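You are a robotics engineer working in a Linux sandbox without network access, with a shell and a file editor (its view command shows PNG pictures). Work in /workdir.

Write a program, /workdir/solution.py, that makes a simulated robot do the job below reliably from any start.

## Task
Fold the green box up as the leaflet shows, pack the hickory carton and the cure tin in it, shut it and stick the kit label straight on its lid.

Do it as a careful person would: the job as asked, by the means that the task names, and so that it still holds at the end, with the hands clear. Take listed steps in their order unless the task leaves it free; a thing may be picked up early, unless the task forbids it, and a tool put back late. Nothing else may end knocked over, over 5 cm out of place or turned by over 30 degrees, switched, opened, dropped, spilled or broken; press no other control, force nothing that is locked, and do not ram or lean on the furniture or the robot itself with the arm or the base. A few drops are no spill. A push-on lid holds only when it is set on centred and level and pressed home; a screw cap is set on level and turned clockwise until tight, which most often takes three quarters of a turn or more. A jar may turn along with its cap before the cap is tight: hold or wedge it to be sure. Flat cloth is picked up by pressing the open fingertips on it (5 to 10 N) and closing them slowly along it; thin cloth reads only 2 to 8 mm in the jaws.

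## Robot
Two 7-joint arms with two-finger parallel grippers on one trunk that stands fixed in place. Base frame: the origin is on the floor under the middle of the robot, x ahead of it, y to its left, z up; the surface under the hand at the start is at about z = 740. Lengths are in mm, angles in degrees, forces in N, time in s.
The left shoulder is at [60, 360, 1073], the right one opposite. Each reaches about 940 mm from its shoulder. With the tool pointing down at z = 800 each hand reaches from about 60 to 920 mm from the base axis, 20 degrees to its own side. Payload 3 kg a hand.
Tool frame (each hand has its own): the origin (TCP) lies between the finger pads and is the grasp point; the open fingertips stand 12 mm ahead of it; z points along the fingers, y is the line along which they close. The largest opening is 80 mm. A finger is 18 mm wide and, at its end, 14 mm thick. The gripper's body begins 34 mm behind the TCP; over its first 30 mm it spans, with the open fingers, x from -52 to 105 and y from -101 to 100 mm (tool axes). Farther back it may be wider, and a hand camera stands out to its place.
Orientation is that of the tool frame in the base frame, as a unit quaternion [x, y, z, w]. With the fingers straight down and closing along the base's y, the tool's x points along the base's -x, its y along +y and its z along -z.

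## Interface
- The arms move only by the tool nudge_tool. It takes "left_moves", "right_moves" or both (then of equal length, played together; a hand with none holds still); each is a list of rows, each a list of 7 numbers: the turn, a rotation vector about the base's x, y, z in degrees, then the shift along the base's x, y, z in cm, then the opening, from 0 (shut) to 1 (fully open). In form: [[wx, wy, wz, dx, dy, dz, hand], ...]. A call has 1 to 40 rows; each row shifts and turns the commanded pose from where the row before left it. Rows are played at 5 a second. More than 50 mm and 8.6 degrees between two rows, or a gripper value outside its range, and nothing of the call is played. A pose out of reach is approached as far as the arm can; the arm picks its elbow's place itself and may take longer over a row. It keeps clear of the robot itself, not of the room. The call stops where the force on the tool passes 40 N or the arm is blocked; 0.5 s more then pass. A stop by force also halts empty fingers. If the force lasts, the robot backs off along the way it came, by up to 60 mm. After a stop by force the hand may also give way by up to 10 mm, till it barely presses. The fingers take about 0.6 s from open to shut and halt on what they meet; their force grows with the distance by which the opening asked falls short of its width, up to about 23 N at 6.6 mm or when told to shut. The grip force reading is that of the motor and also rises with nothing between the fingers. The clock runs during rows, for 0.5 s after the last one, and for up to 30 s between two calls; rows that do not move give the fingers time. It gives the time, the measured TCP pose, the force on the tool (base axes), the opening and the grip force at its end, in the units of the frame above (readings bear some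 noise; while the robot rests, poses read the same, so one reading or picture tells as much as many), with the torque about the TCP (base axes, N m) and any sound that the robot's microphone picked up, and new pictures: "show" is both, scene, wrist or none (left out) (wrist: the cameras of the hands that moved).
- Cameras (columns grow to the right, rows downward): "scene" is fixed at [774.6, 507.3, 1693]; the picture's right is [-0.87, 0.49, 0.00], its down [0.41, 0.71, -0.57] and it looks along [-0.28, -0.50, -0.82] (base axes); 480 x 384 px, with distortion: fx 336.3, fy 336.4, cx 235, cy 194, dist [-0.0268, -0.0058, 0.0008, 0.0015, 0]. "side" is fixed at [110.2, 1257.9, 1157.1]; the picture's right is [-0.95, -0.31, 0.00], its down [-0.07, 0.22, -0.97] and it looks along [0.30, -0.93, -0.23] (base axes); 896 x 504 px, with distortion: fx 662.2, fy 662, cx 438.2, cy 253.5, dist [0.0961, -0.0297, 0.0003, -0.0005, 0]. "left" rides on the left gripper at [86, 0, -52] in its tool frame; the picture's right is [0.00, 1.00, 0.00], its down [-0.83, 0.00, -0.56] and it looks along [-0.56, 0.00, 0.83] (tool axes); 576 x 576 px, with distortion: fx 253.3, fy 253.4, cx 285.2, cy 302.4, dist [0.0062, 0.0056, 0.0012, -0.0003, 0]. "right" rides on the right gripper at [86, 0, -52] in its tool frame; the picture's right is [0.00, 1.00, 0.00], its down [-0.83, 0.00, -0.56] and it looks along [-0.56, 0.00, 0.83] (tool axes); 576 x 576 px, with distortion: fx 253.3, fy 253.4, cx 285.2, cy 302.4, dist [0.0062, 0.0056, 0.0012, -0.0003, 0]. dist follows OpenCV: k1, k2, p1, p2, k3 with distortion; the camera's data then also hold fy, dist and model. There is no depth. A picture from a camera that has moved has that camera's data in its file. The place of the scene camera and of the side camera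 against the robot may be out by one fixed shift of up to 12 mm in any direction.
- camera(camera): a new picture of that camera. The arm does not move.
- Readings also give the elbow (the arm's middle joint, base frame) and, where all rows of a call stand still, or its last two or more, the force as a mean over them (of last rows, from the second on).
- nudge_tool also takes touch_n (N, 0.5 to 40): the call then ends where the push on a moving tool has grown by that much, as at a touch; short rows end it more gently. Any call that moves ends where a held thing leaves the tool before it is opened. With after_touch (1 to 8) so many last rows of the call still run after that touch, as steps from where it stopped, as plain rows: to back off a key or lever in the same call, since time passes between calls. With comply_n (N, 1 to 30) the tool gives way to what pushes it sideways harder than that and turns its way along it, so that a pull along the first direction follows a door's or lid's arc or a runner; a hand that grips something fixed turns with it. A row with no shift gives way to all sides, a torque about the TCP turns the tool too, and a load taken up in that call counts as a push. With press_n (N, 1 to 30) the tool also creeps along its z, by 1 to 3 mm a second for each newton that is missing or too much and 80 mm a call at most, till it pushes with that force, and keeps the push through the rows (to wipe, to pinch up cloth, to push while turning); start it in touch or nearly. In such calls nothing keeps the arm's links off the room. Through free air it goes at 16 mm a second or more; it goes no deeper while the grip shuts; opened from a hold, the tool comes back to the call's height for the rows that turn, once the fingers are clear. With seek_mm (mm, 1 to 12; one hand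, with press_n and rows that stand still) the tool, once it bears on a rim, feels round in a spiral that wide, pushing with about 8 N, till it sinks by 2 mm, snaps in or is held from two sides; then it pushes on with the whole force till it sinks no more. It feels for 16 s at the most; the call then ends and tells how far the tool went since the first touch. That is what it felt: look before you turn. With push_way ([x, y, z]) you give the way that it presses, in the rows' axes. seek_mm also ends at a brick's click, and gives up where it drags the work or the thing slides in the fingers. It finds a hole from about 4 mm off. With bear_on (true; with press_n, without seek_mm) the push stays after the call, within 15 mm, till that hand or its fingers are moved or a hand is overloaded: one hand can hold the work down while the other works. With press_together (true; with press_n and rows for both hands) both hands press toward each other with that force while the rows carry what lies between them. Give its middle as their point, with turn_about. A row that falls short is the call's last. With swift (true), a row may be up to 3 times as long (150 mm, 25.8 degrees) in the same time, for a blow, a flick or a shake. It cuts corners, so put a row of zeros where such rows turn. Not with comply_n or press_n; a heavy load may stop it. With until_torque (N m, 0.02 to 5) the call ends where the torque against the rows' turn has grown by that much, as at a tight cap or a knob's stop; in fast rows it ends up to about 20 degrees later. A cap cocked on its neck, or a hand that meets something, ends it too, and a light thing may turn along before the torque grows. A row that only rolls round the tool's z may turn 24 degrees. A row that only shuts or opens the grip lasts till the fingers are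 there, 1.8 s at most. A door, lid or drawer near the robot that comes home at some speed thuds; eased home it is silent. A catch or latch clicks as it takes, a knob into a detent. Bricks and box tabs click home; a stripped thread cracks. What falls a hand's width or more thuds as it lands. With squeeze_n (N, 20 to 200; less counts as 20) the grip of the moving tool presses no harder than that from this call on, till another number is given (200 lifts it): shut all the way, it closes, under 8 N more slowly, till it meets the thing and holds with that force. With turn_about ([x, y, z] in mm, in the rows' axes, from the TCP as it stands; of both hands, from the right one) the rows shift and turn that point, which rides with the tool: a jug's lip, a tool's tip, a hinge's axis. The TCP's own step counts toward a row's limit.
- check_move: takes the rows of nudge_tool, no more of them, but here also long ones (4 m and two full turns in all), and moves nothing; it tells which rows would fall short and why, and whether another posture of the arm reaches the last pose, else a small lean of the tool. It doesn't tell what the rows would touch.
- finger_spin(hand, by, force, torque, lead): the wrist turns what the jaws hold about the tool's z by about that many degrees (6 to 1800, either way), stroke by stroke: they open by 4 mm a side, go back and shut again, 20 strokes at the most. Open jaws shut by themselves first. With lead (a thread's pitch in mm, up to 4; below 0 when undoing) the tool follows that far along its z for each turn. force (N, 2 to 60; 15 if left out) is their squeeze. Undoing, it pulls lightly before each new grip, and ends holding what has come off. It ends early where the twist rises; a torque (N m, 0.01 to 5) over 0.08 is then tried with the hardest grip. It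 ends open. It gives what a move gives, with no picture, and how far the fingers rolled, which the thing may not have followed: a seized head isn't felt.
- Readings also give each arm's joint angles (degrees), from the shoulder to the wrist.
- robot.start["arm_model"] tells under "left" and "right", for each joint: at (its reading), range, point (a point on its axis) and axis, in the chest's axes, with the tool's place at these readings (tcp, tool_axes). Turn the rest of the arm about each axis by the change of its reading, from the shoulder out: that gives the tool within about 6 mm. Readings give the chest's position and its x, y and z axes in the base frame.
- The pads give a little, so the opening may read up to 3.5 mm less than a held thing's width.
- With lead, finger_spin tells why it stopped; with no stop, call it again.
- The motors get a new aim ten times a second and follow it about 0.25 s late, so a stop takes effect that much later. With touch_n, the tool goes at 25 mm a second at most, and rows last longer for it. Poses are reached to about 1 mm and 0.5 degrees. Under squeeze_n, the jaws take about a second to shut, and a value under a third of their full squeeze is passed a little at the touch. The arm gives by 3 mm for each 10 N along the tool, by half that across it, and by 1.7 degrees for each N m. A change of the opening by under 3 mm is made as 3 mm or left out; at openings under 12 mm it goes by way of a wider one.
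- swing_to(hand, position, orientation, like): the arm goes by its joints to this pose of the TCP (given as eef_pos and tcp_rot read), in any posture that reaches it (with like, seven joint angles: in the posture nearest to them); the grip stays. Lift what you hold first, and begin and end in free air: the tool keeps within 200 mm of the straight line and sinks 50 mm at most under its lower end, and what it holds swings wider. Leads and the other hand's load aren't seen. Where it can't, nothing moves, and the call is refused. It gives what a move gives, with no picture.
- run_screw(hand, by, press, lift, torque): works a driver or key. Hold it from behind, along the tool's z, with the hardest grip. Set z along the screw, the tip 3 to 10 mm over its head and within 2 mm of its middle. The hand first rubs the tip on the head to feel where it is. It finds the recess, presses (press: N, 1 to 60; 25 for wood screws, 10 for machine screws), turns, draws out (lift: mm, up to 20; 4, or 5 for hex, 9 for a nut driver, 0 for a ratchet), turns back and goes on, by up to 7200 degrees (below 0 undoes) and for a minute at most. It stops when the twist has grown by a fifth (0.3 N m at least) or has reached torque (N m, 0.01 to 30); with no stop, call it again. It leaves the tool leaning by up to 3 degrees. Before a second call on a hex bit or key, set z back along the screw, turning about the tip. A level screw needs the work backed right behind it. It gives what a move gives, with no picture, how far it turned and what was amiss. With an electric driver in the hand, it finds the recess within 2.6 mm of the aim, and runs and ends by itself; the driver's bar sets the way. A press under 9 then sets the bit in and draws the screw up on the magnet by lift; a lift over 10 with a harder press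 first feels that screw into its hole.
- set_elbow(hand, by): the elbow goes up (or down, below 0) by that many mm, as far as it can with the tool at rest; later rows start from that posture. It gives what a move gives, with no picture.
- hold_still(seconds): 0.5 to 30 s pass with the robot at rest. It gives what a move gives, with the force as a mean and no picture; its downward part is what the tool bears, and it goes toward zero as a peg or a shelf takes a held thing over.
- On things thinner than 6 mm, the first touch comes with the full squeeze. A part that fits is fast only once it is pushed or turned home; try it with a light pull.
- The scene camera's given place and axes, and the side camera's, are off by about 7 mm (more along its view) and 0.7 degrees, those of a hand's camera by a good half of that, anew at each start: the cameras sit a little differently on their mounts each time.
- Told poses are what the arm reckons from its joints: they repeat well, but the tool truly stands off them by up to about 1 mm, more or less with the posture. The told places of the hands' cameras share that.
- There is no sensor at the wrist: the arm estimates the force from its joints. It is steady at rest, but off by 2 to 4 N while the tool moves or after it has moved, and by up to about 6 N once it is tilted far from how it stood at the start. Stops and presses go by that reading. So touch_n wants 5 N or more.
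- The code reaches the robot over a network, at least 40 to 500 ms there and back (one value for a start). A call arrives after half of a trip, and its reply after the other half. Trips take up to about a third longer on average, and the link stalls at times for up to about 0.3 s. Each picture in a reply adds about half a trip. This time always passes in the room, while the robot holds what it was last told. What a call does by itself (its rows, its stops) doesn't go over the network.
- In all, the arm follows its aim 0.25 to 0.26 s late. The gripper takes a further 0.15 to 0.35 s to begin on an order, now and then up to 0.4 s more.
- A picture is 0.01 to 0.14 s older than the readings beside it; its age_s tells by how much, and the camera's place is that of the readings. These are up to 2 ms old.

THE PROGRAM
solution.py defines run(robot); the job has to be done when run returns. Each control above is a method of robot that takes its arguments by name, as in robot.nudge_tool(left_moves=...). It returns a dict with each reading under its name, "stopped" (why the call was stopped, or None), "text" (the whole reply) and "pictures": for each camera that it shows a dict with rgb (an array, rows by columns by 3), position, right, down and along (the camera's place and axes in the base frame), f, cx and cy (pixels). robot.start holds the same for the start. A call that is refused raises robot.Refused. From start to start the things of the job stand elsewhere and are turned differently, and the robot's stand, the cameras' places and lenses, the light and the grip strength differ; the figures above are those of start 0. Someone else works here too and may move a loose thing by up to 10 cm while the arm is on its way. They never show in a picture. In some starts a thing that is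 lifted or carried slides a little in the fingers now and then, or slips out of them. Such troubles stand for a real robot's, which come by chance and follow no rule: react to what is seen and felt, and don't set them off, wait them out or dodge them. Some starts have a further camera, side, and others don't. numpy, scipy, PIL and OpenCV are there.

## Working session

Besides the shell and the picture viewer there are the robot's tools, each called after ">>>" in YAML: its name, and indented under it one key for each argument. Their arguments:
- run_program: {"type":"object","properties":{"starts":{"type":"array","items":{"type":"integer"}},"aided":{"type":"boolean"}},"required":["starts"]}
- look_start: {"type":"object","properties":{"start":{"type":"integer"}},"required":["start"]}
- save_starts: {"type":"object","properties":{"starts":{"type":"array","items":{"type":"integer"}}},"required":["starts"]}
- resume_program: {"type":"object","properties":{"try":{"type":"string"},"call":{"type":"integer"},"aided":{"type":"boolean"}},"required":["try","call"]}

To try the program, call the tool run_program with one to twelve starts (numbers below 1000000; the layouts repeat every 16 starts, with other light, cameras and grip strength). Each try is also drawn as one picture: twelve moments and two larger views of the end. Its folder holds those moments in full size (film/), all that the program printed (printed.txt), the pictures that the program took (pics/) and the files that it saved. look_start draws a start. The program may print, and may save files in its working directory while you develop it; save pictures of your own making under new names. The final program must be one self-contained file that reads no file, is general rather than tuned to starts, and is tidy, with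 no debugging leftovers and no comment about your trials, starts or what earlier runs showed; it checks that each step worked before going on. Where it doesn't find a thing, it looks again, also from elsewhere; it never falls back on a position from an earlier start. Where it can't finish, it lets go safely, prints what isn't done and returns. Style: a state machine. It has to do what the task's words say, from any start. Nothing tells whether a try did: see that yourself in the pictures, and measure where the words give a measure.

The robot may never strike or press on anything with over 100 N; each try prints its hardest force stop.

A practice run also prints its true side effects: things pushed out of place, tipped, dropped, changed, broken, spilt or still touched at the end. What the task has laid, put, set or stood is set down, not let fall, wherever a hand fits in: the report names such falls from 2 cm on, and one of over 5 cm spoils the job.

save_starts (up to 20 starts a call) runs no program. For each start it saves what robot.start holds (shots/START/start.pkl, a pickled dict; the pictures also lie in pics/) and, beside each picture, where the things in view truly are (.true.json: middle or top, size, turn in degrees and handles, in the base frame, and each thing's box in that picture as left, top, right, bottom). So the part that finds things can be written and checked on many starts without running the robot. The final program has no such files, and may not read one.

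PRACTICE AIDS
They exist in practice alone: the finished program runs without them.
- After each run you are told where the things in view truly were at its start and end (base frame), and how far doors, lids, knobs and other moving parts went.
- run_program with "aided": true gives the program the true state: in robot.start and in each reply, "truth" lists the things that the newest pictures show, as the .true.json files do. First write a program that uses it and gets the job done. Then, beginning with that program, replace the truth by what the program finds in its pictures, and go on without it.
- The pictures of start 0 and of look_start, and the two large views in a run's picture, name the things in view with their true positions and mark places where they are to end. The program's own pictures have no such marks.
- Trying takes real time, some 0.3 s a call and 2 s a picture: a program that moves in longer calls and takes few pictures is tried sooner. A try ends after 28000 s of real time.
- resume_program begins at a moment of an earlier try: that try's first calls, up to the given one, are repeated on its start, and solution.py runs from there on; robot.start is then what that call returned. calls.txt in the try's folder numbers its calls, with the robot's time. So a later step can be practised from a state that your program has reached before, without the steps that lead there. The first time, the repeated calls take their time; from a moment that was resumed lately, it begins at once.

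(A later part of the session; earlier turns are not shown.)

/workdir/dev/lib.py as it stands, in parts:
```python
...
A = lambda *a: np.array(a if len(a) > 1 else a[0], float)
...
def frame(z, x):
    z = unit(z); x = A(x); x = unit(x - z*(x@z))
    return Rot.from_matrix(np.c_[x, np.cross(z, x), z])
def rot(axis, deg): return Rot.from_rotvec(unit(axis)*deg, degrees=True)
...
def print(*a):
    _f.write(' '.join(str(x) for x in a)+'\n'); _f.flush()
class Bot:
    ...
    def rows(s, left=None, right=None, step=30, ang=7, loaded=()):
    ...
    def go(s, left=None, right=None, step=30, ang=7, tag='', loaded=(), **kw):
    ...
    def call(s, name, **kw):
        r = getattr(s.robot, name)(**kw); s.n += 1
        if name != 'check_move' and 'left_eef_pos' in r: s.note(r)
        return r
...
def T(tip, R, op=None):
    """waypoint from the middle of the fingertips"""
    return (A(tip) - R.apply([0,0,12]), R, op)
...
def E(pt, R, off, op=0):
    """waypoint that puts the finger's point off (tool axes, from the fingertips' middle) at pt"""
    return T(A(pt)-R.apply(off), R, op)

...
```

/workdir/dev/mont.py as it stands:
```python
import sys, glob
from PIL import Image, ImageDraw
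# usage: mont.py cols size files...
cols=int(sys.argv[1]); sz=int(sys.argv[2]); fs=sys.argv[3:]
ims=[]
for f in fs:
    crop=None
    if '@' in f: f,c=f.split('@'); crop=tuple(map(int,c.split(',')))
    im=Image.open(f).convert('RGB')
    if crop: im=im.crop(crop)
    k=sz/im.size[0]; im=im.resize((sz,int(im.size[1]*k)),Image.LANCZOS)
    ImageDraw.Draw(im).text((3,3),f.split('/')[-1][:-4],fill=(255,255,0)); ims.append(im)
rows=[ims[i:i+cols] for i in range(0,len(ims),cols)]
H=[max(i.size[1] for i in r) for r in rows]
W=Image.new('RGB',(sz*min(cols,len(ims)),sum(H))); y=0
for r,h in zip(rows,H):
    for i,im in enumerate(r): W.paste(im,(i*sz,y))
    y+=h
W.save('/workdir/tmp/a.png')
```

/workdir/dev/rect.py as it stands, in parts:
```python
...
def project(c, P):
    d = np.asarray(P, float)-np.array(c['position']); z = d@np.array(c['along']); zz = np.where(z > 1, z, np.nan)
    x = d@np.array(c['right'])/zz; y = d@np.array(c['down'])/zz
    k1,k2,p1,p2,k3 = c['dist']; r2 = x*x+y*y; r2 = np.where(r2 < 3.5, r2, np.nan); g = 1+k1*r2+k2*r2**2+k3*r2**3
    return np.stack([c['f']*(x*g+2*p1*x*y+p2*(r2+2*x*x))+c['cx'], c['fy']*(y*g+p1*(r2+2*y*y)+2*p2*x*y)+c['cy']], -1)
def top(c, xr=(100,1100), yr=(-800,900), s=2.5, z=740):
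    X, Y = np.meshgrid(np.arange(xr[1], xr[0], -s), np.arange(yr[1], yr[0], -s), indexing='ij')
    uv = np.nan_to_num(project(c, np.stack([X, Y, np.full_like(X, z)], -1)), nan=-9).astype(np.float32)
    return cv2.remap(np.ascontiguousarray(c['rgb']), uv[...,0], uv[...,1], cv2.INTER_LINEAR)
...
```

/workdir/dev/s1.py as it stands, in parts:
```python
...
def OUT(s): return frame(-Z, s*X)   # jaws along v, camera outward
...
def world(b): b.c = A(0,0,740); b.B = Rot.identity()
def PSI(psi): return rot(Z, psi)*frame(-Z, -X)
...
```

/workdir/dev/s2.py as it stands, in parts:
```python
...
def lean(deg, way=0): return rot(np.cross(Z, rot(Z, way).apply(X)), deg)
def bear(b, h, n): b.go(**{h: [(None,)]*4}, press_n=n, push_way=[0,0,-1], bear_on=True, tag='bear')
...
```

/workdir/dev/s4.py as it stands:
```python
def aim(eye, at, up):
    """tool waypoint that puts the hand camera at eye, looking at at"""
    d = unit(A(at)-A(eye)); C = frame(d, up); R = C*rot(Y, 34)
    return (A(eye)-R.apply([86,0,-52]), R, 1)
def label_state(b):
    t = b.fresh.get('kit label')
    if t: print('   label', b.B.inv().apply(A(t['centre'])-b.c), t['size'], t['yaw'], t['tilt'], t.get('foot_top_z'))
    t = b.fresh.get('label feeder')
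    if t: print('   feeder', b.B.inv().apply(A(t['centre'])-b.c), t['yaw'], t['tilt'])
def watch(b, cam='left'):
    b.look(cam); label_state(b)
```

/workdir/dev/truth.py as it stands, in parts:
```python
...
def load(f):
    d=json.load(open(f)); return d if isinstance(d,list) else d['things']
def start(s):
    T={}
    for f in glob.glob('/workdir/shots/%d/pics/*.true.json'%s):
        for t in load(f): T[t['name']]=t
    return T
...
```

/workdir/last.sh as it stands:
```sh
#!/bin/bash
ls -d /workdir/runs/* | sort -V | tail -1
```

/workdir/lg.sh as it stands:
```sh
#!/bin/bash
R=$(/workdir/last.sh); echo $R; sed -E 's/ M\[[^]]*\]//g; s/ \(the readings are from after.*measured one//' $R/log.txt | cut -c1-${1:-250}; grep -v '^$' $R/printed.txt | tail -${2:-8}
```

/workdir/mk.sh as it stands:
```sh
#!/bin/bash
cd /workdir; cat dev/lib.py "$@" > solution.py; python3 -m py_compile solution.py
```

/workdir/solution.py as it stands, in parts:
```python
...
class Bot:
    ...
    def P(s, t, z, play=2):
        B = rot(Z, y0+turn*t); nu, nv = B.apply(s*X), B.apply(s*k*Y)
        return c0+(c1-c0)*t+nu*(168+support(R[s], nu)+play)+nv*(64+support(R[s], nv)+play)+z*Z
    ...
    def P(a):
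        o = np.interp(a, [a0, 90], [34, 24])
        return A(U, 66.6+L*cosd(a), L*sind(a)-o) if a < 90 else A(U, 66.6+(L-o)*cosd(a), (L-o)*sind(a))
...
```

```bash
cd /workdir && cp dev/x.py dev/x_lay.py && cat > dev/x.py <<'E'
def check(b, h, ws):
    out, op = b.rows(**{h: ws}, step=1e5, ang=1e5)
    r = b.call('check_move', **{h+'_moves': out[h]})
    return r['text'].replace('\n', ' / ')[:230]
def main(b):
    world(b)
    L=[(393,-383,-61),(327,-272,-113),(367,-332,-78),(452,-319,-111),(452,-461,-85)]
    b.go(right=[T((520,-300,250), PSI(90), 1)])
    for x,y,w in L:
        b.c = A(x,y,740); b.B = rot(Z,w)
        for l, side in ((20,0),(20,-35),(20,35),(8,0)):
            R = rot(X,l)*rot(Y,side)*OUT(1)
            print('R', x,y,w,l,side, check(b, 'right', [T((0,0,200),R), T((0,-25,75),R)]))
    world(b)
    b.go(right=[T((480,-700,300), PSI(0), 1)], left=[T((450,0,250), PSI(-90), 1)], step=45)
    for x,y,w in L:
        b.c = A(x,y,740); b.B = rot(Z,w)
        for l, side in ((20,0),(20,-30),(8,0)):
            R = rot(X,l)*rot(Y,side)*OUT(-1)
            print('L', x,y,w,l,side, check(b, 'left', [T((0,0,200),R), T((0,-25,75),R)]))
E
./mk.sh dev/s1.py dev/s2.py dev/s3.py dev/s4.py dev/x.py
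```

```text
(no output)
```

>>> run_program:
  starts: [13]
  aided: true

```text
start 13: the program ran to its end; ended at 22 s after 37 calls; force stops 0; side effects: none; picture: runs/073_start13/film.png
truly, at the start (base frame, mm): green box middle [557.0, 101.0, 741.0], turned -84.0 degrees; hickory carton middle [721.0, 413.0, 750.0], turned -80.0 degrees; green box inside top [561.0, 101.0, 743.0], turned -84.0 degrees; cure tin middle [501.0, 439.0, 750.0], turned 119.0 degrees; kit label middle [673.0, -256.0, 815.0], turned -63.0 degrees; green box right wall top middle [577.0, -75.0, 741.0], turned to 0.0 degrees (shut 90.0, open 0.0); green box right inner wall middle [581.0, -110.0, 741.0], turned to 0.0 degrees (shut 90.0, open 0.0); green box right outer wall middle [573.0, -40.0, 741.0], turned to 0.0 degrees (shut 90.0, open 0.0); green box right front ear middle [475.0, -44.0, 741.0], turned to -0.0 degrees (shut 90.0, open 0.0); green box right back ear middle [669.0, -23.0, 741.0], turned to 0.0 degrees (shut 90.0, open 0.0); label feeder middle [697.0, -245.0, 777.0], turned -63.0 degrees; green box front wall middle [459.0, 90.0, 741.0], turned to 0.0 degrees (shut 90.0, open 0.0); green box back wall middle [656.0, 111.0, 741.0], turned to -0.0 degrees (shut 90.0, open 0.0); green box left inner wall middle [534.0, 311.0, 741.0], turned to 0.0 degrees (shut 90.0, open 0.0); green box right lid wing middle [767.0, 2.0, 741.0], turned to 0.0 degrees (shut 90.0, open 0.0); green box left wall top middle [538.0, 276.0, 741.0], turned to 0.0 degrees (shut 90.0, open 0.0)
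truly, at the end (base frame, mm): green box middle [557.0, 101.0, 741.0], turned -84.0 degrees; hickory carton middle [721.0, 413.0, 750.0], turned -80.0 degrees; green box inside top [561.0, 101.0, 743.0], turned -84.0 degrees; cure tin middle [501.0, 439.0, 750.0], turned 119.0 degrees; kit label middle [673.0, -256.0, 815.0], turned -63.0 degrees; green box right front ear middle [475.0, -44.0, 741.0], turned to -0.0 degrees (shut 90.0, open 0.0); green box front wall middle [459.0, 90.0, 741.0], turned to 0.0 degrees (shut 90.0, open 0.0); green box right outer wall middle [573.0, -40.0, 741.0], turned to 0.0 degrees (shut 90.0, open 0.0); green box right wall top middle [577.0, -75.0, 741.0], turned to 0.0 degrees (shut 90.0, open 0.0); strainer basket middle [522.0, -680.0, 754.0], turned -90.0 degrees; green box right inner wall middle [581.0, -110.0, 741.0], turned to 0.0 degrees (shut 90.0, open 0.0); red seal disc middle [472.0, -810.0, 743.0], turned -90.0 degrees; hopper sleeve middle [692.0, -680.0, 795.0], turned -90.0 degrees; green box right back ear middle [669.0, -23.0, 741.0], turned to 0.0 degrees (shut 90.0, open 0.0); green box left front ear middle [445.0, 224.0, 741.0], turned to -0.0 degrees (shut 90.0, open 0.0); green box back wall middle [656.0, 111.0, 741.0], turned to -0.0 degrees (shut 90.0, open 0.0)
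truly, parts that move: green box right wall top turns from 90 (shut) to 0 (open) degrees: 0 at the start, 0 to 0 on the way, 0 at the end; green box right inner wall turns from 90 (shut) to 0 (open) degrees: 0 at the start, 0 to 0 on the way, 0 at the end; green box right outer wall turns from 90 (shut) to 0 (open) degrees: 0 at the start, 0 to 0 on the way, 0 at the end; green box right front ear turns from 90 (shut) to 0 (open) degrees: -0 at the start, -0 to -0 on the way, -0 at the end; green box right back ear turns from 90 (shut) to 0 (open) degrees: 0 at the start, 0 to 0 on the way, 0 at the end; green box front wall turns from 90 (shut) to 0 (open) degrees: 0 at the start, 0 to 0 on the way, 0 at the end; green box back wall turns from 90 (shut) to 0 (open) degrees: -0 at the start, -0 to -0 on the way, -0 at the end; green box left inner wall turns from 90 (shut) to 0 (open) degrees: 0 at the start, 0 to 0 on the way, 0 at the end
```

```bash
cd /workdir && ./lg.sh 260
```

```text
/workdir/runs/073_start13
R 393 -383 -61 20 0 every row is in reach
R 393 -383 -61 20 -35 right hand would fall short: row 1, 2 (row 1: joint 4 at its end (1 is at the shoulder); short by 16.0 mm and 4.0 degrees; another posture of the arm reaches the last pose)
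R 393 -383 -61 20 35 every row is in reach
R 393 -383 -61 8 0 every row is in reach
R 327 -272 -113 20 0 right hand would fall short: row 1, 2 (row 1: the arm would meet the robot's body; short by 27.0 mm and 4.0 degrees; another posture of the arm reaches the last pose)
R 327 -272 -113 20 -35 every row is in reach
R 327 -272 -113 20 35 right hand would fall short: row 1, 2 (row 1: joint 4 at its end (1 is at the shoulder); short by 61.0 mm and 13.0 degrees; no clear posture reaches the last pose from here; it does with the tool turned by [-8.0, 13.0, 2.0] degree
R 327 -272 -113 8 0 right hand would fall short: row 2 (row 2: joint 2, 4 at its end (1 is at the shoulder); short by 85.0 mm and 0.0 degrees; another posture of the arm reaches the last pose)
R 367 -332 -78 20 0 right hand would fall short: row 1, 2 (row 1: joint 4 at its end (1 is at the shoulder); short by 10.0 mm and 1.0 degrees; another posture of the arm reaches the last pose)
R 367 -332 -78 20 -35 right hand would fall short: row 1, 2 (row 1: joint 4 at its end (1 is at the shoulder); short by 5.0 mm and 1.0 degrees; another posture of the arm reaches the last pose)
R 367 -332 -78 20 35 every row is in reach
R 367 -332 -78 8 0 every row is in reach
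R 452 -319 -111 20 0 every row is in reach
R 452 -319 -111 20 -35 every row is in reach
R 452 -319 -111 20 35 every row is in reach
R 452 -319 -111 8 0 every row is in reach
R 452 -461 -85 20 0 every row is in reach
R 452 -461 -85 20 -35 every row is in reach
R 452 -461 -85 20 35 every row is in reach
R 452 -461 -85 8 0 every row is in reach
L 393 -383 -61 20 0 left hand would fall short: row 1, 2 (row 1: the arm is stretched; short by 22.0 mm and 2.0 degrees; no clear posture reaches the last pose from here; it does with the tool turned by [-25.0, -14.0, -10.0] degrees about the base ax
L 393 -383 -61 20 -30 every row is in reach
L 393 -383 -61 8 0 left hand would fall short: row 1, 2 (row 1: the arm is stretched; short by 16.0 mm and 1.0 degrees; no clear posture reaches the last pose from here; it does with the tool turned by [-26.0, -14.0, -4.0] degrees about the base axe
L 327 -272 -113 20 0 every row is in reach
L 327 -272 -113 20 -30 every row is in reach
L 327 -272 -113 8 0 every row is in reach
L 367 -332 -78 20 0 every row is in reach
L 367 -332 -78 20 -30 every row is in reach
L 367 -332 -78 8 0 every row is in reach
L 452 -319 -111 20 0 every row is in reach
L 452 -319 -111 20 -30 every row is in reach
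L 452 -319 -111 8 0 every row is in reach
L 452 -461 -85 20 0 left hand would fall short: row 1, 2 (row 1: the arm is stretched; short by 94.0 mm and 4.0 degrees; no clear posture reaches the last pose from here)
L 452 -461 -85 20 -30 every row is in reach
L 452 -461 -85 8 0 left hand would fall short: row 1, 2 (row 1: the arm is stretched; short by 111.0 mm and 2.0 degrees; no clear posture reaches the last pose from here)
```

```bash
cd /workdir && cat > dev/x.py <<'E'
def main(b):
    b.c = A(485,50,740); b.B = rot(Z,-90); b.op['right'] = 0
    R = rot(X,45)*OUT(1); U = 19; RP = lean(32,130)*frame(-Z, rot(Z,130).apply(X))
    Q = lambda v, z, u=U: E((u,v,z), RP, (9,0,0), 0)
    b.go(left=[T((-160,80,170), RP, 0), Q(45,110), Q(40,78)], step=30, tag='near')
    b.go(left=[Q(40,62)], step=3, touch_n=6, tag='touch'); bear(b, 'left', 10); watch(b)
    b.go(right=[(None,None,0.25)]*3, tag='open'); watch(b)
    for v, z in ((-30,84), (-36,82), (-45,82), (-60,82), (-75,82)):
        b.go(right=[T((U,v,z), R, 0.25)], step=3, tag='out'); watch(b)
    b.go(right=[T((U,-110,90), R, 0.25), T((250,-60,200), OUT(1))], step=20, tag='out3'); watch(b)
    for v in (2, -36):
        b.go(left=[Q(v+38,85), Q(v,85), Q(v,74)], step=15)
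        b.go(left=[Q(v,58)], step=3, touch_n=6, tag='touch'); watch(b)
    b.go(left=[Q(-36,100), aim((-250,10,140), (0,0,80), -Z)], step=30, tag='off'); watch(b)
    b.go(left=[aim((0,0,280), (0,0,0), -X)], step=30, tag='top'); watch(b)
E
./mk.sh dev/s1.py dev/s2.py dev/s3.py dev/s4.py dev/x.py
```

```text
(no output)
```

>>> resume_program:
  try: "072_start13"
  call: 277
  aided: true

```text
start 13: the program ran to its end; ended at 702 s after 27 calls; force stops 0; side effects: none; picture: runs/074_start13/film.png
truly, at the start (base frame, mm): green box middle [557.0, 101.0, 741.0], turned -84.0 degrees; hickory carton middle [721.0, 413.0, 750.0], turned -80.0 degrees; green box inside top [561.0, 101.0, 743.0], turned -84.0 degrees; cure tin middle [501.0, 439.0, 750.0], turned 119.0 degrees; kit label middle [673.0, -256.0, 815.0], turned -63.0 degrees; green box right wall top middle [577.0, -75.0, 741.0], turned to 0.0 degrees (shut 90.0, open 0.0); green box right inner wall middle [581.0, -110.0, 741.0], turned to 0.0 degrees (shut 90.0, open 0.0); green box right outer wall middle [573.0, -40.0, 741.0], turned to 0.0 degrees (shut 90.0, open 0.0); green box right front ear middle [475.0, -44.0, 741.0], turned to -0.0 degrees (shut 90.0, open 0.0); green box right back ear middle [669.0, -23.0, 741.0], turned to 0.0 degrees (shut 90.0, open 0.0); label feeder middle [697.0, -245.0, 777.0], turned -63.0 degrees; green box front wall middle [459.0, 90.0, 741.0], turned to 0.0 degrees (shut 90.0, open 0.0); green box back wall middle [656.0, 111.0, 741.0], turned to -0.0 degrees (shut 90.0, open 0.0); green box left inner wall middle [534.0, 311.0, 741.0], turned to 0.0 degrees (shut 90.0, open 0.0); green box right lid wing middle [767.0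, 2.0, 741.0], turned to 0.0 degrees (shut 90.0, open 0.0); green box left wall top middle [538.0, 276.0, 741.0], turned to 0.0 degrees (shut 90.0, open 0.0)
truly, at the end (base frame, mm): green box middle [483.0, 49.0, 741.0], turned -90.0 degrees; cure tin middle [513.0, 582.0, 750.0], turned 91.0 degrees; kit label middle [485.0, 31.0, 806.0], turned -90.0 degrees; green box lid middle [484.0, 49.0, 804.0], turned to 91.5 degrees (shut 90.0, open 0.0); green box right wall top middle [482.0, -56.0, 807.0], turned to 89.3 degrees (shut 90.0, open 0.0); green box right lid wing middle [483.0, -48.0, 780.0], turned to 89.5 degrees (shut 90.0, open 0.0); green box right inner wall middle [482.0, -52.0, 775.0], turned to 90.0 degrees (shut 90.0, open 0.0); green box back wall middle [549.0, 49.0, 774.0], turned to 90.6 degrees (shut 90.0, open 0.0); green box right outer wall middle [482.0, -59.0, 774.0], turned to 89.6 degrees (shut 90.0, open 0.0); green box tuck flap middle [419.0, 49.0, 773.0], turned to 88.1 degrees (shut 90.0, open 0.0); green box front wall middle [416.0, 49.0, 774.0], turned to 89.3 degrees (shut 90.0, open 0.0); green box left wall top middle [483.0, 154.0, 807.0], turned to 89.1 degrees (shut 90.0, open 0.0); green box left lid wing middle [483.0, 145.0, 780.0], turned to 92.4 degrees (shut 90.0, open 0.0); green box left inner wall middle [483.0, 150.0, 775.0], turned to 90.3 degrees (shut 90.0, open 0.0); green box left outer wall middle [483.0, 158.0, 774.0], turned to 89.6 degrees (shut 90.0, open 0.0); label feeder middle [697.0, -245.0, 777.0], turned -63.0 degrees
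truly, parts that move: green box right wall top turns from 90 (shut) to 0 (open) degrees: 0 at the start, 0 to 89.4 on the way, 89.3 at the end; green box right inner wall turns from 90 (shut) to 0 (open) degrees: 0 at the start, 0 to 90 on the way, 90 at the end; green box right outer wall turns from 90 (shut) to 0 (open) degrees: 0 at the start, 0 to 89.6 on the way, 89.6 at the end; green box right front ear turns from 90 (shut) to 0 (open) degrees: -0 at the start, -0 to -0 on the way, -0 at the end; green box right back ear turns from 90 (shut) to 0 (open) degrees: 0 at the start, 0 to 0 on the way, 0 at the end; green box front wall turns from 90 (shut) to 0 (open) degrees: 0 at the start, 0 to 89.3 on the way, 89.3 at the end; green box back wall turns from 90 (shut) to 0 (open) degrees: -0 at the start, -0 to 91.1 on the way, 90.6 at the end; green box left inner wall turns from 90 (shut) to 0 (open) degrees: 0 at the start, 0 to 90.3 on the way, 90.3 at the end
```

```bash
cd /workdir && ./lg.sh 400 | sed 's/##.*lid=\([0-9]*\).*box/ lid \1 box/' | grep -v feeder; d=$(./last.sh)/pics; python3 dev/mont.py 5 380 $(ls $d/*left.png | tail -10 | sed 's/$/@100,130,480,510/')
```

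```text
/workdir/runs/074_start13
#1 near t=663 | l[24.5 34.1 82.9] F[-0.6 1.5 1.6] g0.0 ## F=89 B=91 lid=91 LO=90 RO=90 LT=89 RT=89 LI=90 Rw=90 
#2 touch t=665 | l[24.0 34.1 72.8] F[-0.6 1.5 2.9] g0.0 TOUCH ## F=89 B=91 lid=91 LO=90 RO=90 LT=89 RT=89 LI=90 Rw=90 
#3 bear t=666 | l[24.1 34.2 72.4] F[-1.7 -0.1 10.1] g0.0 ## F=89 B=91 lid=91 LO=90 RO=90 LT=89 RT=89 LI=90 Rw=90 
   label [19.0 8.0 85.0] [76.0, 114.0, 0.0] -90.0 15 [806.0, 844.0]
#5 open t=669 | r[19.1 -25.0 86.0] F[-1.3 1.4 1.5] g20.4  lid 91 box[1 0 1] y-90 t0
   label [19.0 4.0 80.0] [76.0, 114.0, 0.0] -90.0 15 [806.0, 834.0]
#7 out t=671 | r[19.1 -29.8 83.6] F[-1.3 2.4 2.4] g20.4  lid 91 box[1 0 1] y-90 t0
   label [19.0 4.0 78.0] [76.0, 114.0, 0.0] -90.0 12 [806.0, 830.0]
#9 out t=673 | r[18.9 -35.9 82.6] F[-1.6 2.7 2.7] g20.4  lid 91 box[1 0 1] y-90 t0
   label [19.0 3.0 76.0] [76.0, 114.0, 0.0] -90.0 9 [806.0, 826.0]
#11 out t=675 | r[19.1 -45.9 81.4] F[-2.6 3.1 3.8] g20.4  lid 91 box[1 0 1] y-90 t0
   label [19.0 2.0 71.0] [76.0, 114.0, 0.0] -90.0 4 [806.0, 816.0]
#13 out t=678 | r[19.9 -57.3 83.5] F[-0.2 4.9 5.2] g19.4  lid 92 box[1 -2 1] y-90 t0
   label [19.0 -0.0 66.0] [76.0, 114.0, 0.0] -90.0 2 [804.0, 809.0]
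#15 out t=681 | r[18.4 -77.4 80.5] F[-1.5 2.3 2.5] g20.4  lid 92 box[1 -2 2] y-90 t0
   label [19.0 -0.0 66.0] [76.0, 114.0, 0.0] -90.0 2 [804.0, 809.0]
#17 out3 t=685 | r[250.0 -59.8 200.6] F[-0.6 0.5 1.0] g20.4  lid 92 box[1 -2 1] y-90 t0
   label [19.0 -0.0 66.0] [76.0, 114.0, 0.0] -90.0 2 [804.0, 809.0]
#20 touch t=690 | l[23.5 -3.7 71.4] F[1.6 0.9 1.8] g0.0 TOUCH  lid 92 box[1 -2 1] y-90 t0
   label [19.0 -0.0 66.0] [76.0, 114.0, 0.0] -90.0 2 [804.0, 809.0]
#23 touch t=695 | l[23.7 -41.6 70.0] F[0.0 1.0 2.6] g0.0 TOUCH ## F=89 B=91 lid=92 LO=90 RO=90 LT=89 RT=89 LI=90 RI=90 Rw=90 
   label [19.0 -0.0 66.0] [76.0, 114.0, 0.0] -90.0 2 [804.0, 809.0]
#25 off t=698 | l[-143.3 5.1 151.2] F[1.2 -0.0 2.8] g80.0  lid 92 box[1 -2 1] y-90 t0
   label [19.0 -0.0 66.0] [76.0, 114.0, 0.0] -90.0 2 [804.0, 809.0]
#27 top t=702 | l[27.9 0.2 176.8] F[3.0 0.3 1.7] g80.0 STOP: short || left hand out of reach, approached as far as the arm can: row 11 (row 11: joint 1 at its end (1 is at the shoulder); short by 9.0 mm and 4.0 degrees)  lid 92 box[1 -2 1] y-90 t0
abort stopped
```

View /workdir/tmp/a.png

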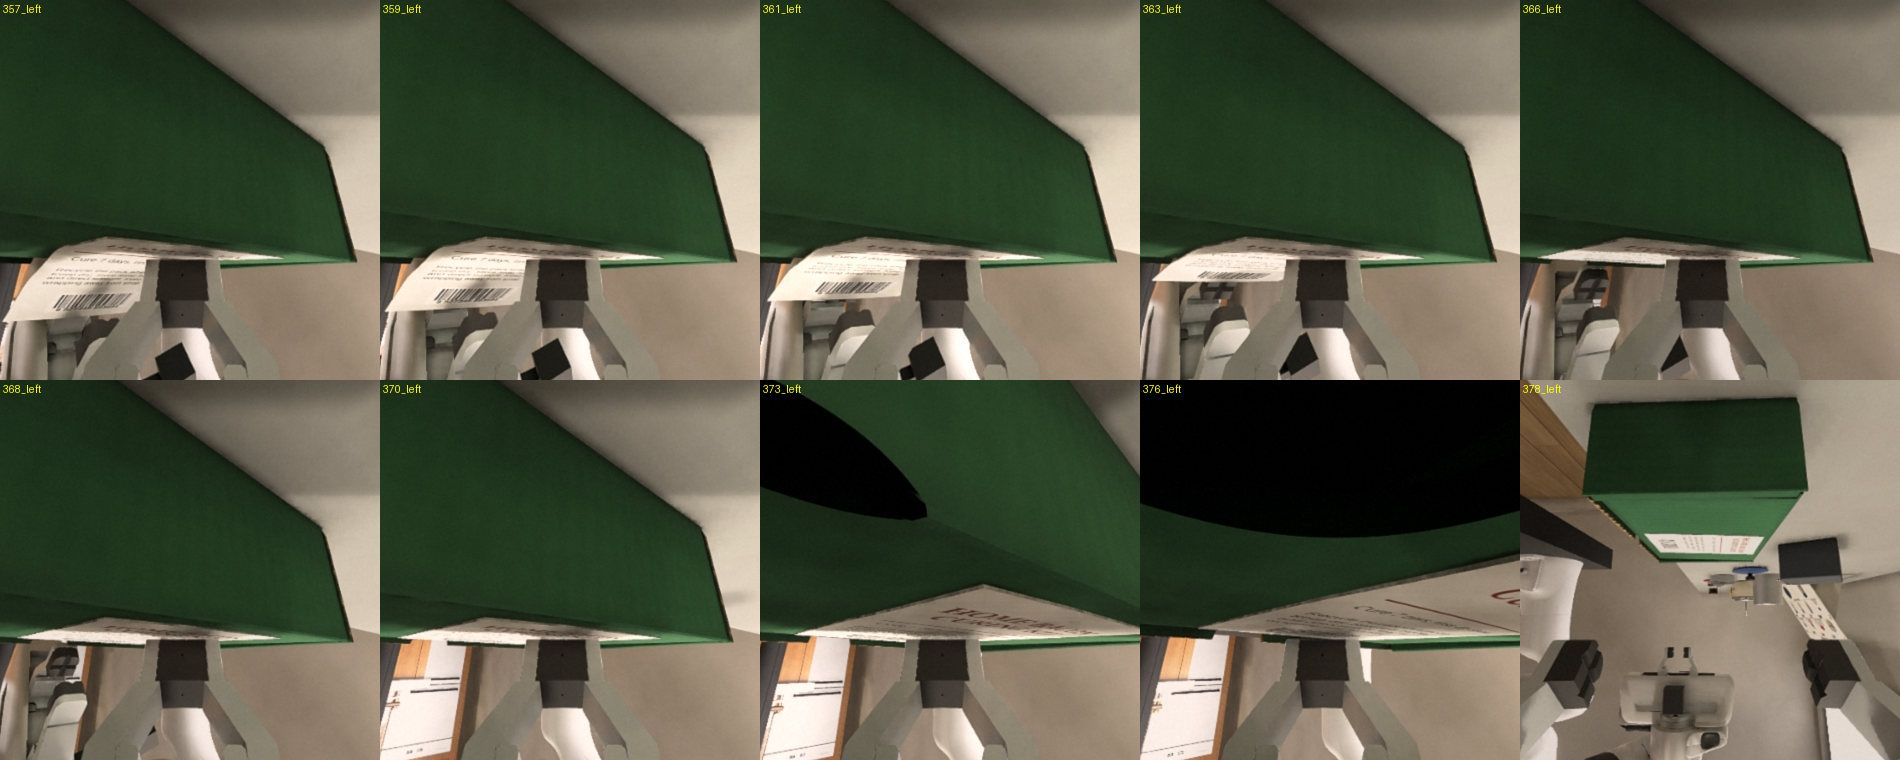

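```bash
cd /workdir && cp dev/x.py dev/x_check.py; cat dev/rect.py; cat dev/truth.py | head -30; grep -l "def drag" runs/0*/solution.py | head -3; for r in runs/00[1-9]* runs/01[0-5]*; do echo "$r: $(grep -c . $r/log.txt 2>/dev/null) $(sed -n '/^def main/,$p' $r/solution.py | grep -o "tag='[^']*'" | tr '\n' ' ' | cut -c1-150)"; done
```

```text
import numpy as np, cv2, pickle, json, sys
def project(c, P):
    d = np.asarray(P, float)-np.array(c['position']); z = d@np.array(c['along']); zz = np.where(z > 1, z, np.nan)
    x = d@np.array(c['right'])/zz; y = d@np.array(c['down'])/zz
    k1,k2,p1,p2,k3 = c['dist']; r2 = x*x+y*y; r2 = np.where(r2 < 3.5, r2, np.nan); g = 1+k1*r2+k2*r2**2+k3*r2**3
    return np.stack([c['f']*(x*g+2*p1*x*y+p2*(r2+2*x*x))+c['cx'], c['fy']*(y*g+p1*(r2+2*y*y)+2*p2*x*y)+c['cy']], -1)
def top(c, xr=(100,1100), yr=(-800,900), s=2.5, z=740):
    X, Y = np.meshgrid(np.arange(xr[1], xr[0], -s), np.arange(yr[1], yr[0], -s), indexing='ij')
    uv = np.nan_to_num(project(c, np.stack([X, Y, np.full_like(X, z)], -1)), nan=-9).astype(np.float32)
    return cv2.remap(np.ascontiguousarray(c['rgb']), uv[...,0], uv[...,1], cv2.INTER_LINEAR)
if __name__ == '__main__':
    ims = []
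    for k in range(16):
        s = pickle.load(open('/workdir/shots/%d/start.pkl'%k,'rb')); im = top(s['pictures']['scene'], s=3.4).copy()
        for x in range(200,1100,200): cv2.line(im,(0,int((1100-x)/3.4)),(8,int((1100-x)/3.4)),(255,255,0),1); cv2.putText(im,str(x),(10,int((1100-x)/3.4)+3),0,0.3,(255,255,0))
        for y in range(-600,900,200):
            cv2.putText(im,str(y),(int((900-y)/3.4)-10,290),0,0.3,(255,255,0))
            for x in range(200,1100,200): cv2.circle(im,(int((900-y)/3.4),int((1100-x)/3.4)),1,(255,0,0),-1)
        cv2.putText(im,str(k),(470,15),0,0.5,(255,255,0)); ims.append(im)
    cv2.imwrite('/workdir/tmp/a.png', np.vstack([np.hstack(ims[i:i+4]) for i in range(0,16,4)])[...,::-1])
import json,glob
def load(f):
    d=json.load(open(f)); return d if isinstance(d,list) else d['things']
def start(s):
    T={}
    for f in glob.glob('/workdir/shots/%d/pics/*.true.json'%s):
        for t in load(f): T[t['name']]=t
    return T
if __name__=='__main__':
    for s in range(16):
        T=start(s)
        g=lambda n: ('(%4d,%4d,%3d y%4d)'%(*T[n]['centre'],T[n]['yaw'])) if n in T else '-'
        print(s, 'box',g('green box'),'carton',g('hickory carton'),'tin',g('cure tin'),'label',g('kit label'),'feeder',g('label feeder'), 'side' if glob.glob('shots/%d/pics/*side.png'%s) else '')
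    print([k for k in T])
runs/029_start13/solution.py
runs/030_start13/solution.py
runs/031_start13/solution.py
runs/002_start3:  
runs/003_start1:  
runs/004_start1: 26 
runs/005_start1: 26 
runs/006_start1: 15 
runs/007_start1: 16 
runs/008_start1: 28 
runs/009_start1: 16 
runs/010_start1: 28 
runs/011_start1: 10 
runs/012_start1: 33 
runs/013_start1: 23 
runs/014_start1: 14 
runs/015_start1: 13 
```

```bash
cd /workdir && python3 dev/truth.py | cut -c1-170; for r in 025 026 027 028 029; do echo == $r; sed -n '/^def main/,$p' runs/${r}*/solution.py | grep -n -i "drag\|friction" | head -5; grep -i "drag" runs/${r}*/log.txt | cut -c1-220 | head -4; done
cat > tmp/mos.py <<'E'
import sys; sys.path.insert(0,'dev')
from rect import *
ims=[]
for k in range(16):
    s = pickle.load(open('/workdir/shots/%d/start.pkl'%k,'rb')); P=s['pictures']; S=3.6
    im = top(P['scene'], s=S).copy()
    X, Y = np.meshgrid(np.arange(1100,100,-S), np.arange(900,-800,-S), indexing='ij')
    best=np.full(X.shape,1e9)
    for h in ('left','right'):
        c=P[h]; uv=np.nan_to_num(project(c,np.stack([X,Y,np.full_like(X,740)],-1)),nan=-9)
        ok=(uv[...,0]>1)&(uv[...,0]<574)&(uv[...,1]>1)&(uv[...,1]<378)
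        d=np.hypot(Y-c['position'][1],0); m=ok&(d<best); best[m]=d[m]
        im[m]=top(c,s=S)[m]
    for x in range(200,1100,200): cv2.putText(im,str(x),(2,int((1100-x)/S)+3),0,0.3,(255,255,0))
    for y in range(-600,900,200):
        cv2.putText(im,str(y),(int((900-y)/S)-10,272),0,0.3,(255,255,0))
        for x in range(200,1100,200): cv2.circle(im,(int((900-y)/S),int((1100-x)/S)),1,(255,0,0),-1)
    cv2.putText(im,str(k),(440,15),0,0.5,(255,255,0)); ims.append(im)
cv2.imwrite('/workdir/tmp/a.png', np.vstack([np.hstack(ims[i:i+4]) for i in range(0,16,4)])[...,::-1])
E
python3 tmp/mos.py
```

```text
0 box ( 406,  74,741 y -97) carton ( 616, 306,750 y-112) tin ( 514, 432,750 y -70) label ( 393,-383,815 y -61) feeder - side
1 box ( 488,   8,741 y -87) carton ( 673, 294,750 y -88) tin ( 503, 460,750 y -61) label ( 603,-306,815 y-118) feeder ( 626,-318,777 y-118) side
2 box ( 398, 124,741 y-126) carton ( 592, 424,750 y 120) tin ( 334, 430,750 y -97) label ( 327,-272,815 y-113) feeder - side
3 box ( 435, 110,741 y-120) carton ( 671, 349,750 y -95) tin ( 385, 348,750 y  67) label ( 498,-247,815 y-116) feeder ( 521,-258,777 y-116) side
4 box ( 593, 122,742 y 172) carton ( 726, 368,750 y  84) tin ( 550, 325,750 y 117) label ( 553,-361,815 y-128) feeder - side
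5 box ( 469,  20,741 y-125) carton ( 438, 367,750 y-105) tin ( 692, 287,750 y -97) label ( 367,-332,815 y -78) feeder ( 393,-326,777 y -78) side
6 box ( 520,  25,741 y -56) carton ( 563, 283,752 y -85) tin ( 508, 396,750 y -11) label ( 519,-405,815 y -93) feeder - side
7 box ( 492, 143,742 y -93) carton ( 733, 451,750 y -71) tin ( 520, 408,752 y -25) label ( 486,-283,815 y-123) feeder - side
8 box ( 512,  53,741 y-118) carton ( 766, 357,750 y 112) tin ( 594, 391,750 y  48) label ( 685,-276,815 y -65) feeder - side
9 box ( 527, -30,742 y -64) carton ( 655, 326,750 y-121) tin ( 513, 360,750 y  60) label ( 452,-319,815 y-111) feeder ( 477,-328,777 y-111) side
10 box ( 510, -61,741 y-108) carton ( 703, 317,750 y -80) tin ( 487, 320,750 y  86) label ( 633,-425,815 y -74) feeder - side
11 box ( 464, -93,741 y-114) carton ( 402, 269,750 y 119) tin ( 523, 375,750 y-172) label ( 452,-461,815 y -85) feeder ( 478,-459,777 y -85) side
12 box ( 722,  80,742 y  70) carton ( 671, 468,750 y 157) tin ( 503, 339,750 y 119) label ( 699,-276,815 y -54) feeder ( 720,-261,777 y -54) side
13 box ( 557, 101,741 y -84) carton ( 721, 413,750 y -80) tin ( 501, 439,750 y 119) label ( 673,-256,815 y -63) feeder ( 697,-245,777 y -63) side
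14 box ( 633,  55,742 y 105) carton ( 707, 597,750 y  52) tin ( 572, 352,750 y -81) label ( 566,-254,815 y -58) feeder ( 588,-241,777 y -58) side
15 box ( 512, -95,742 y  81) carton ( 476, 314,750 y-141) tin ( 389, 196,750 y -91) label ( 573,-451,815 y -89) feeder ( 599,-450,777 y -89) side
['green box', 'hickory carton', 'green box inside', 'cure tin', 'kit label', 'green box left front ear', 'green box left outer wall', 'green box left wall top', 'green bo
== 025
== 026
== 027
== 028
== 029
#4 drag t=10 | l tip[469.4 210.7 3.3] F[4.6 0.3 8.7] M[170 90 30] g0.0/17 | r tip[506.2 -10.4 3.2] F[4.0 -0.8 7.7] M[-90 10 70] g0.0/12 ## - box [509.0 104.0 1.0] yaw -75 tilt 0
```

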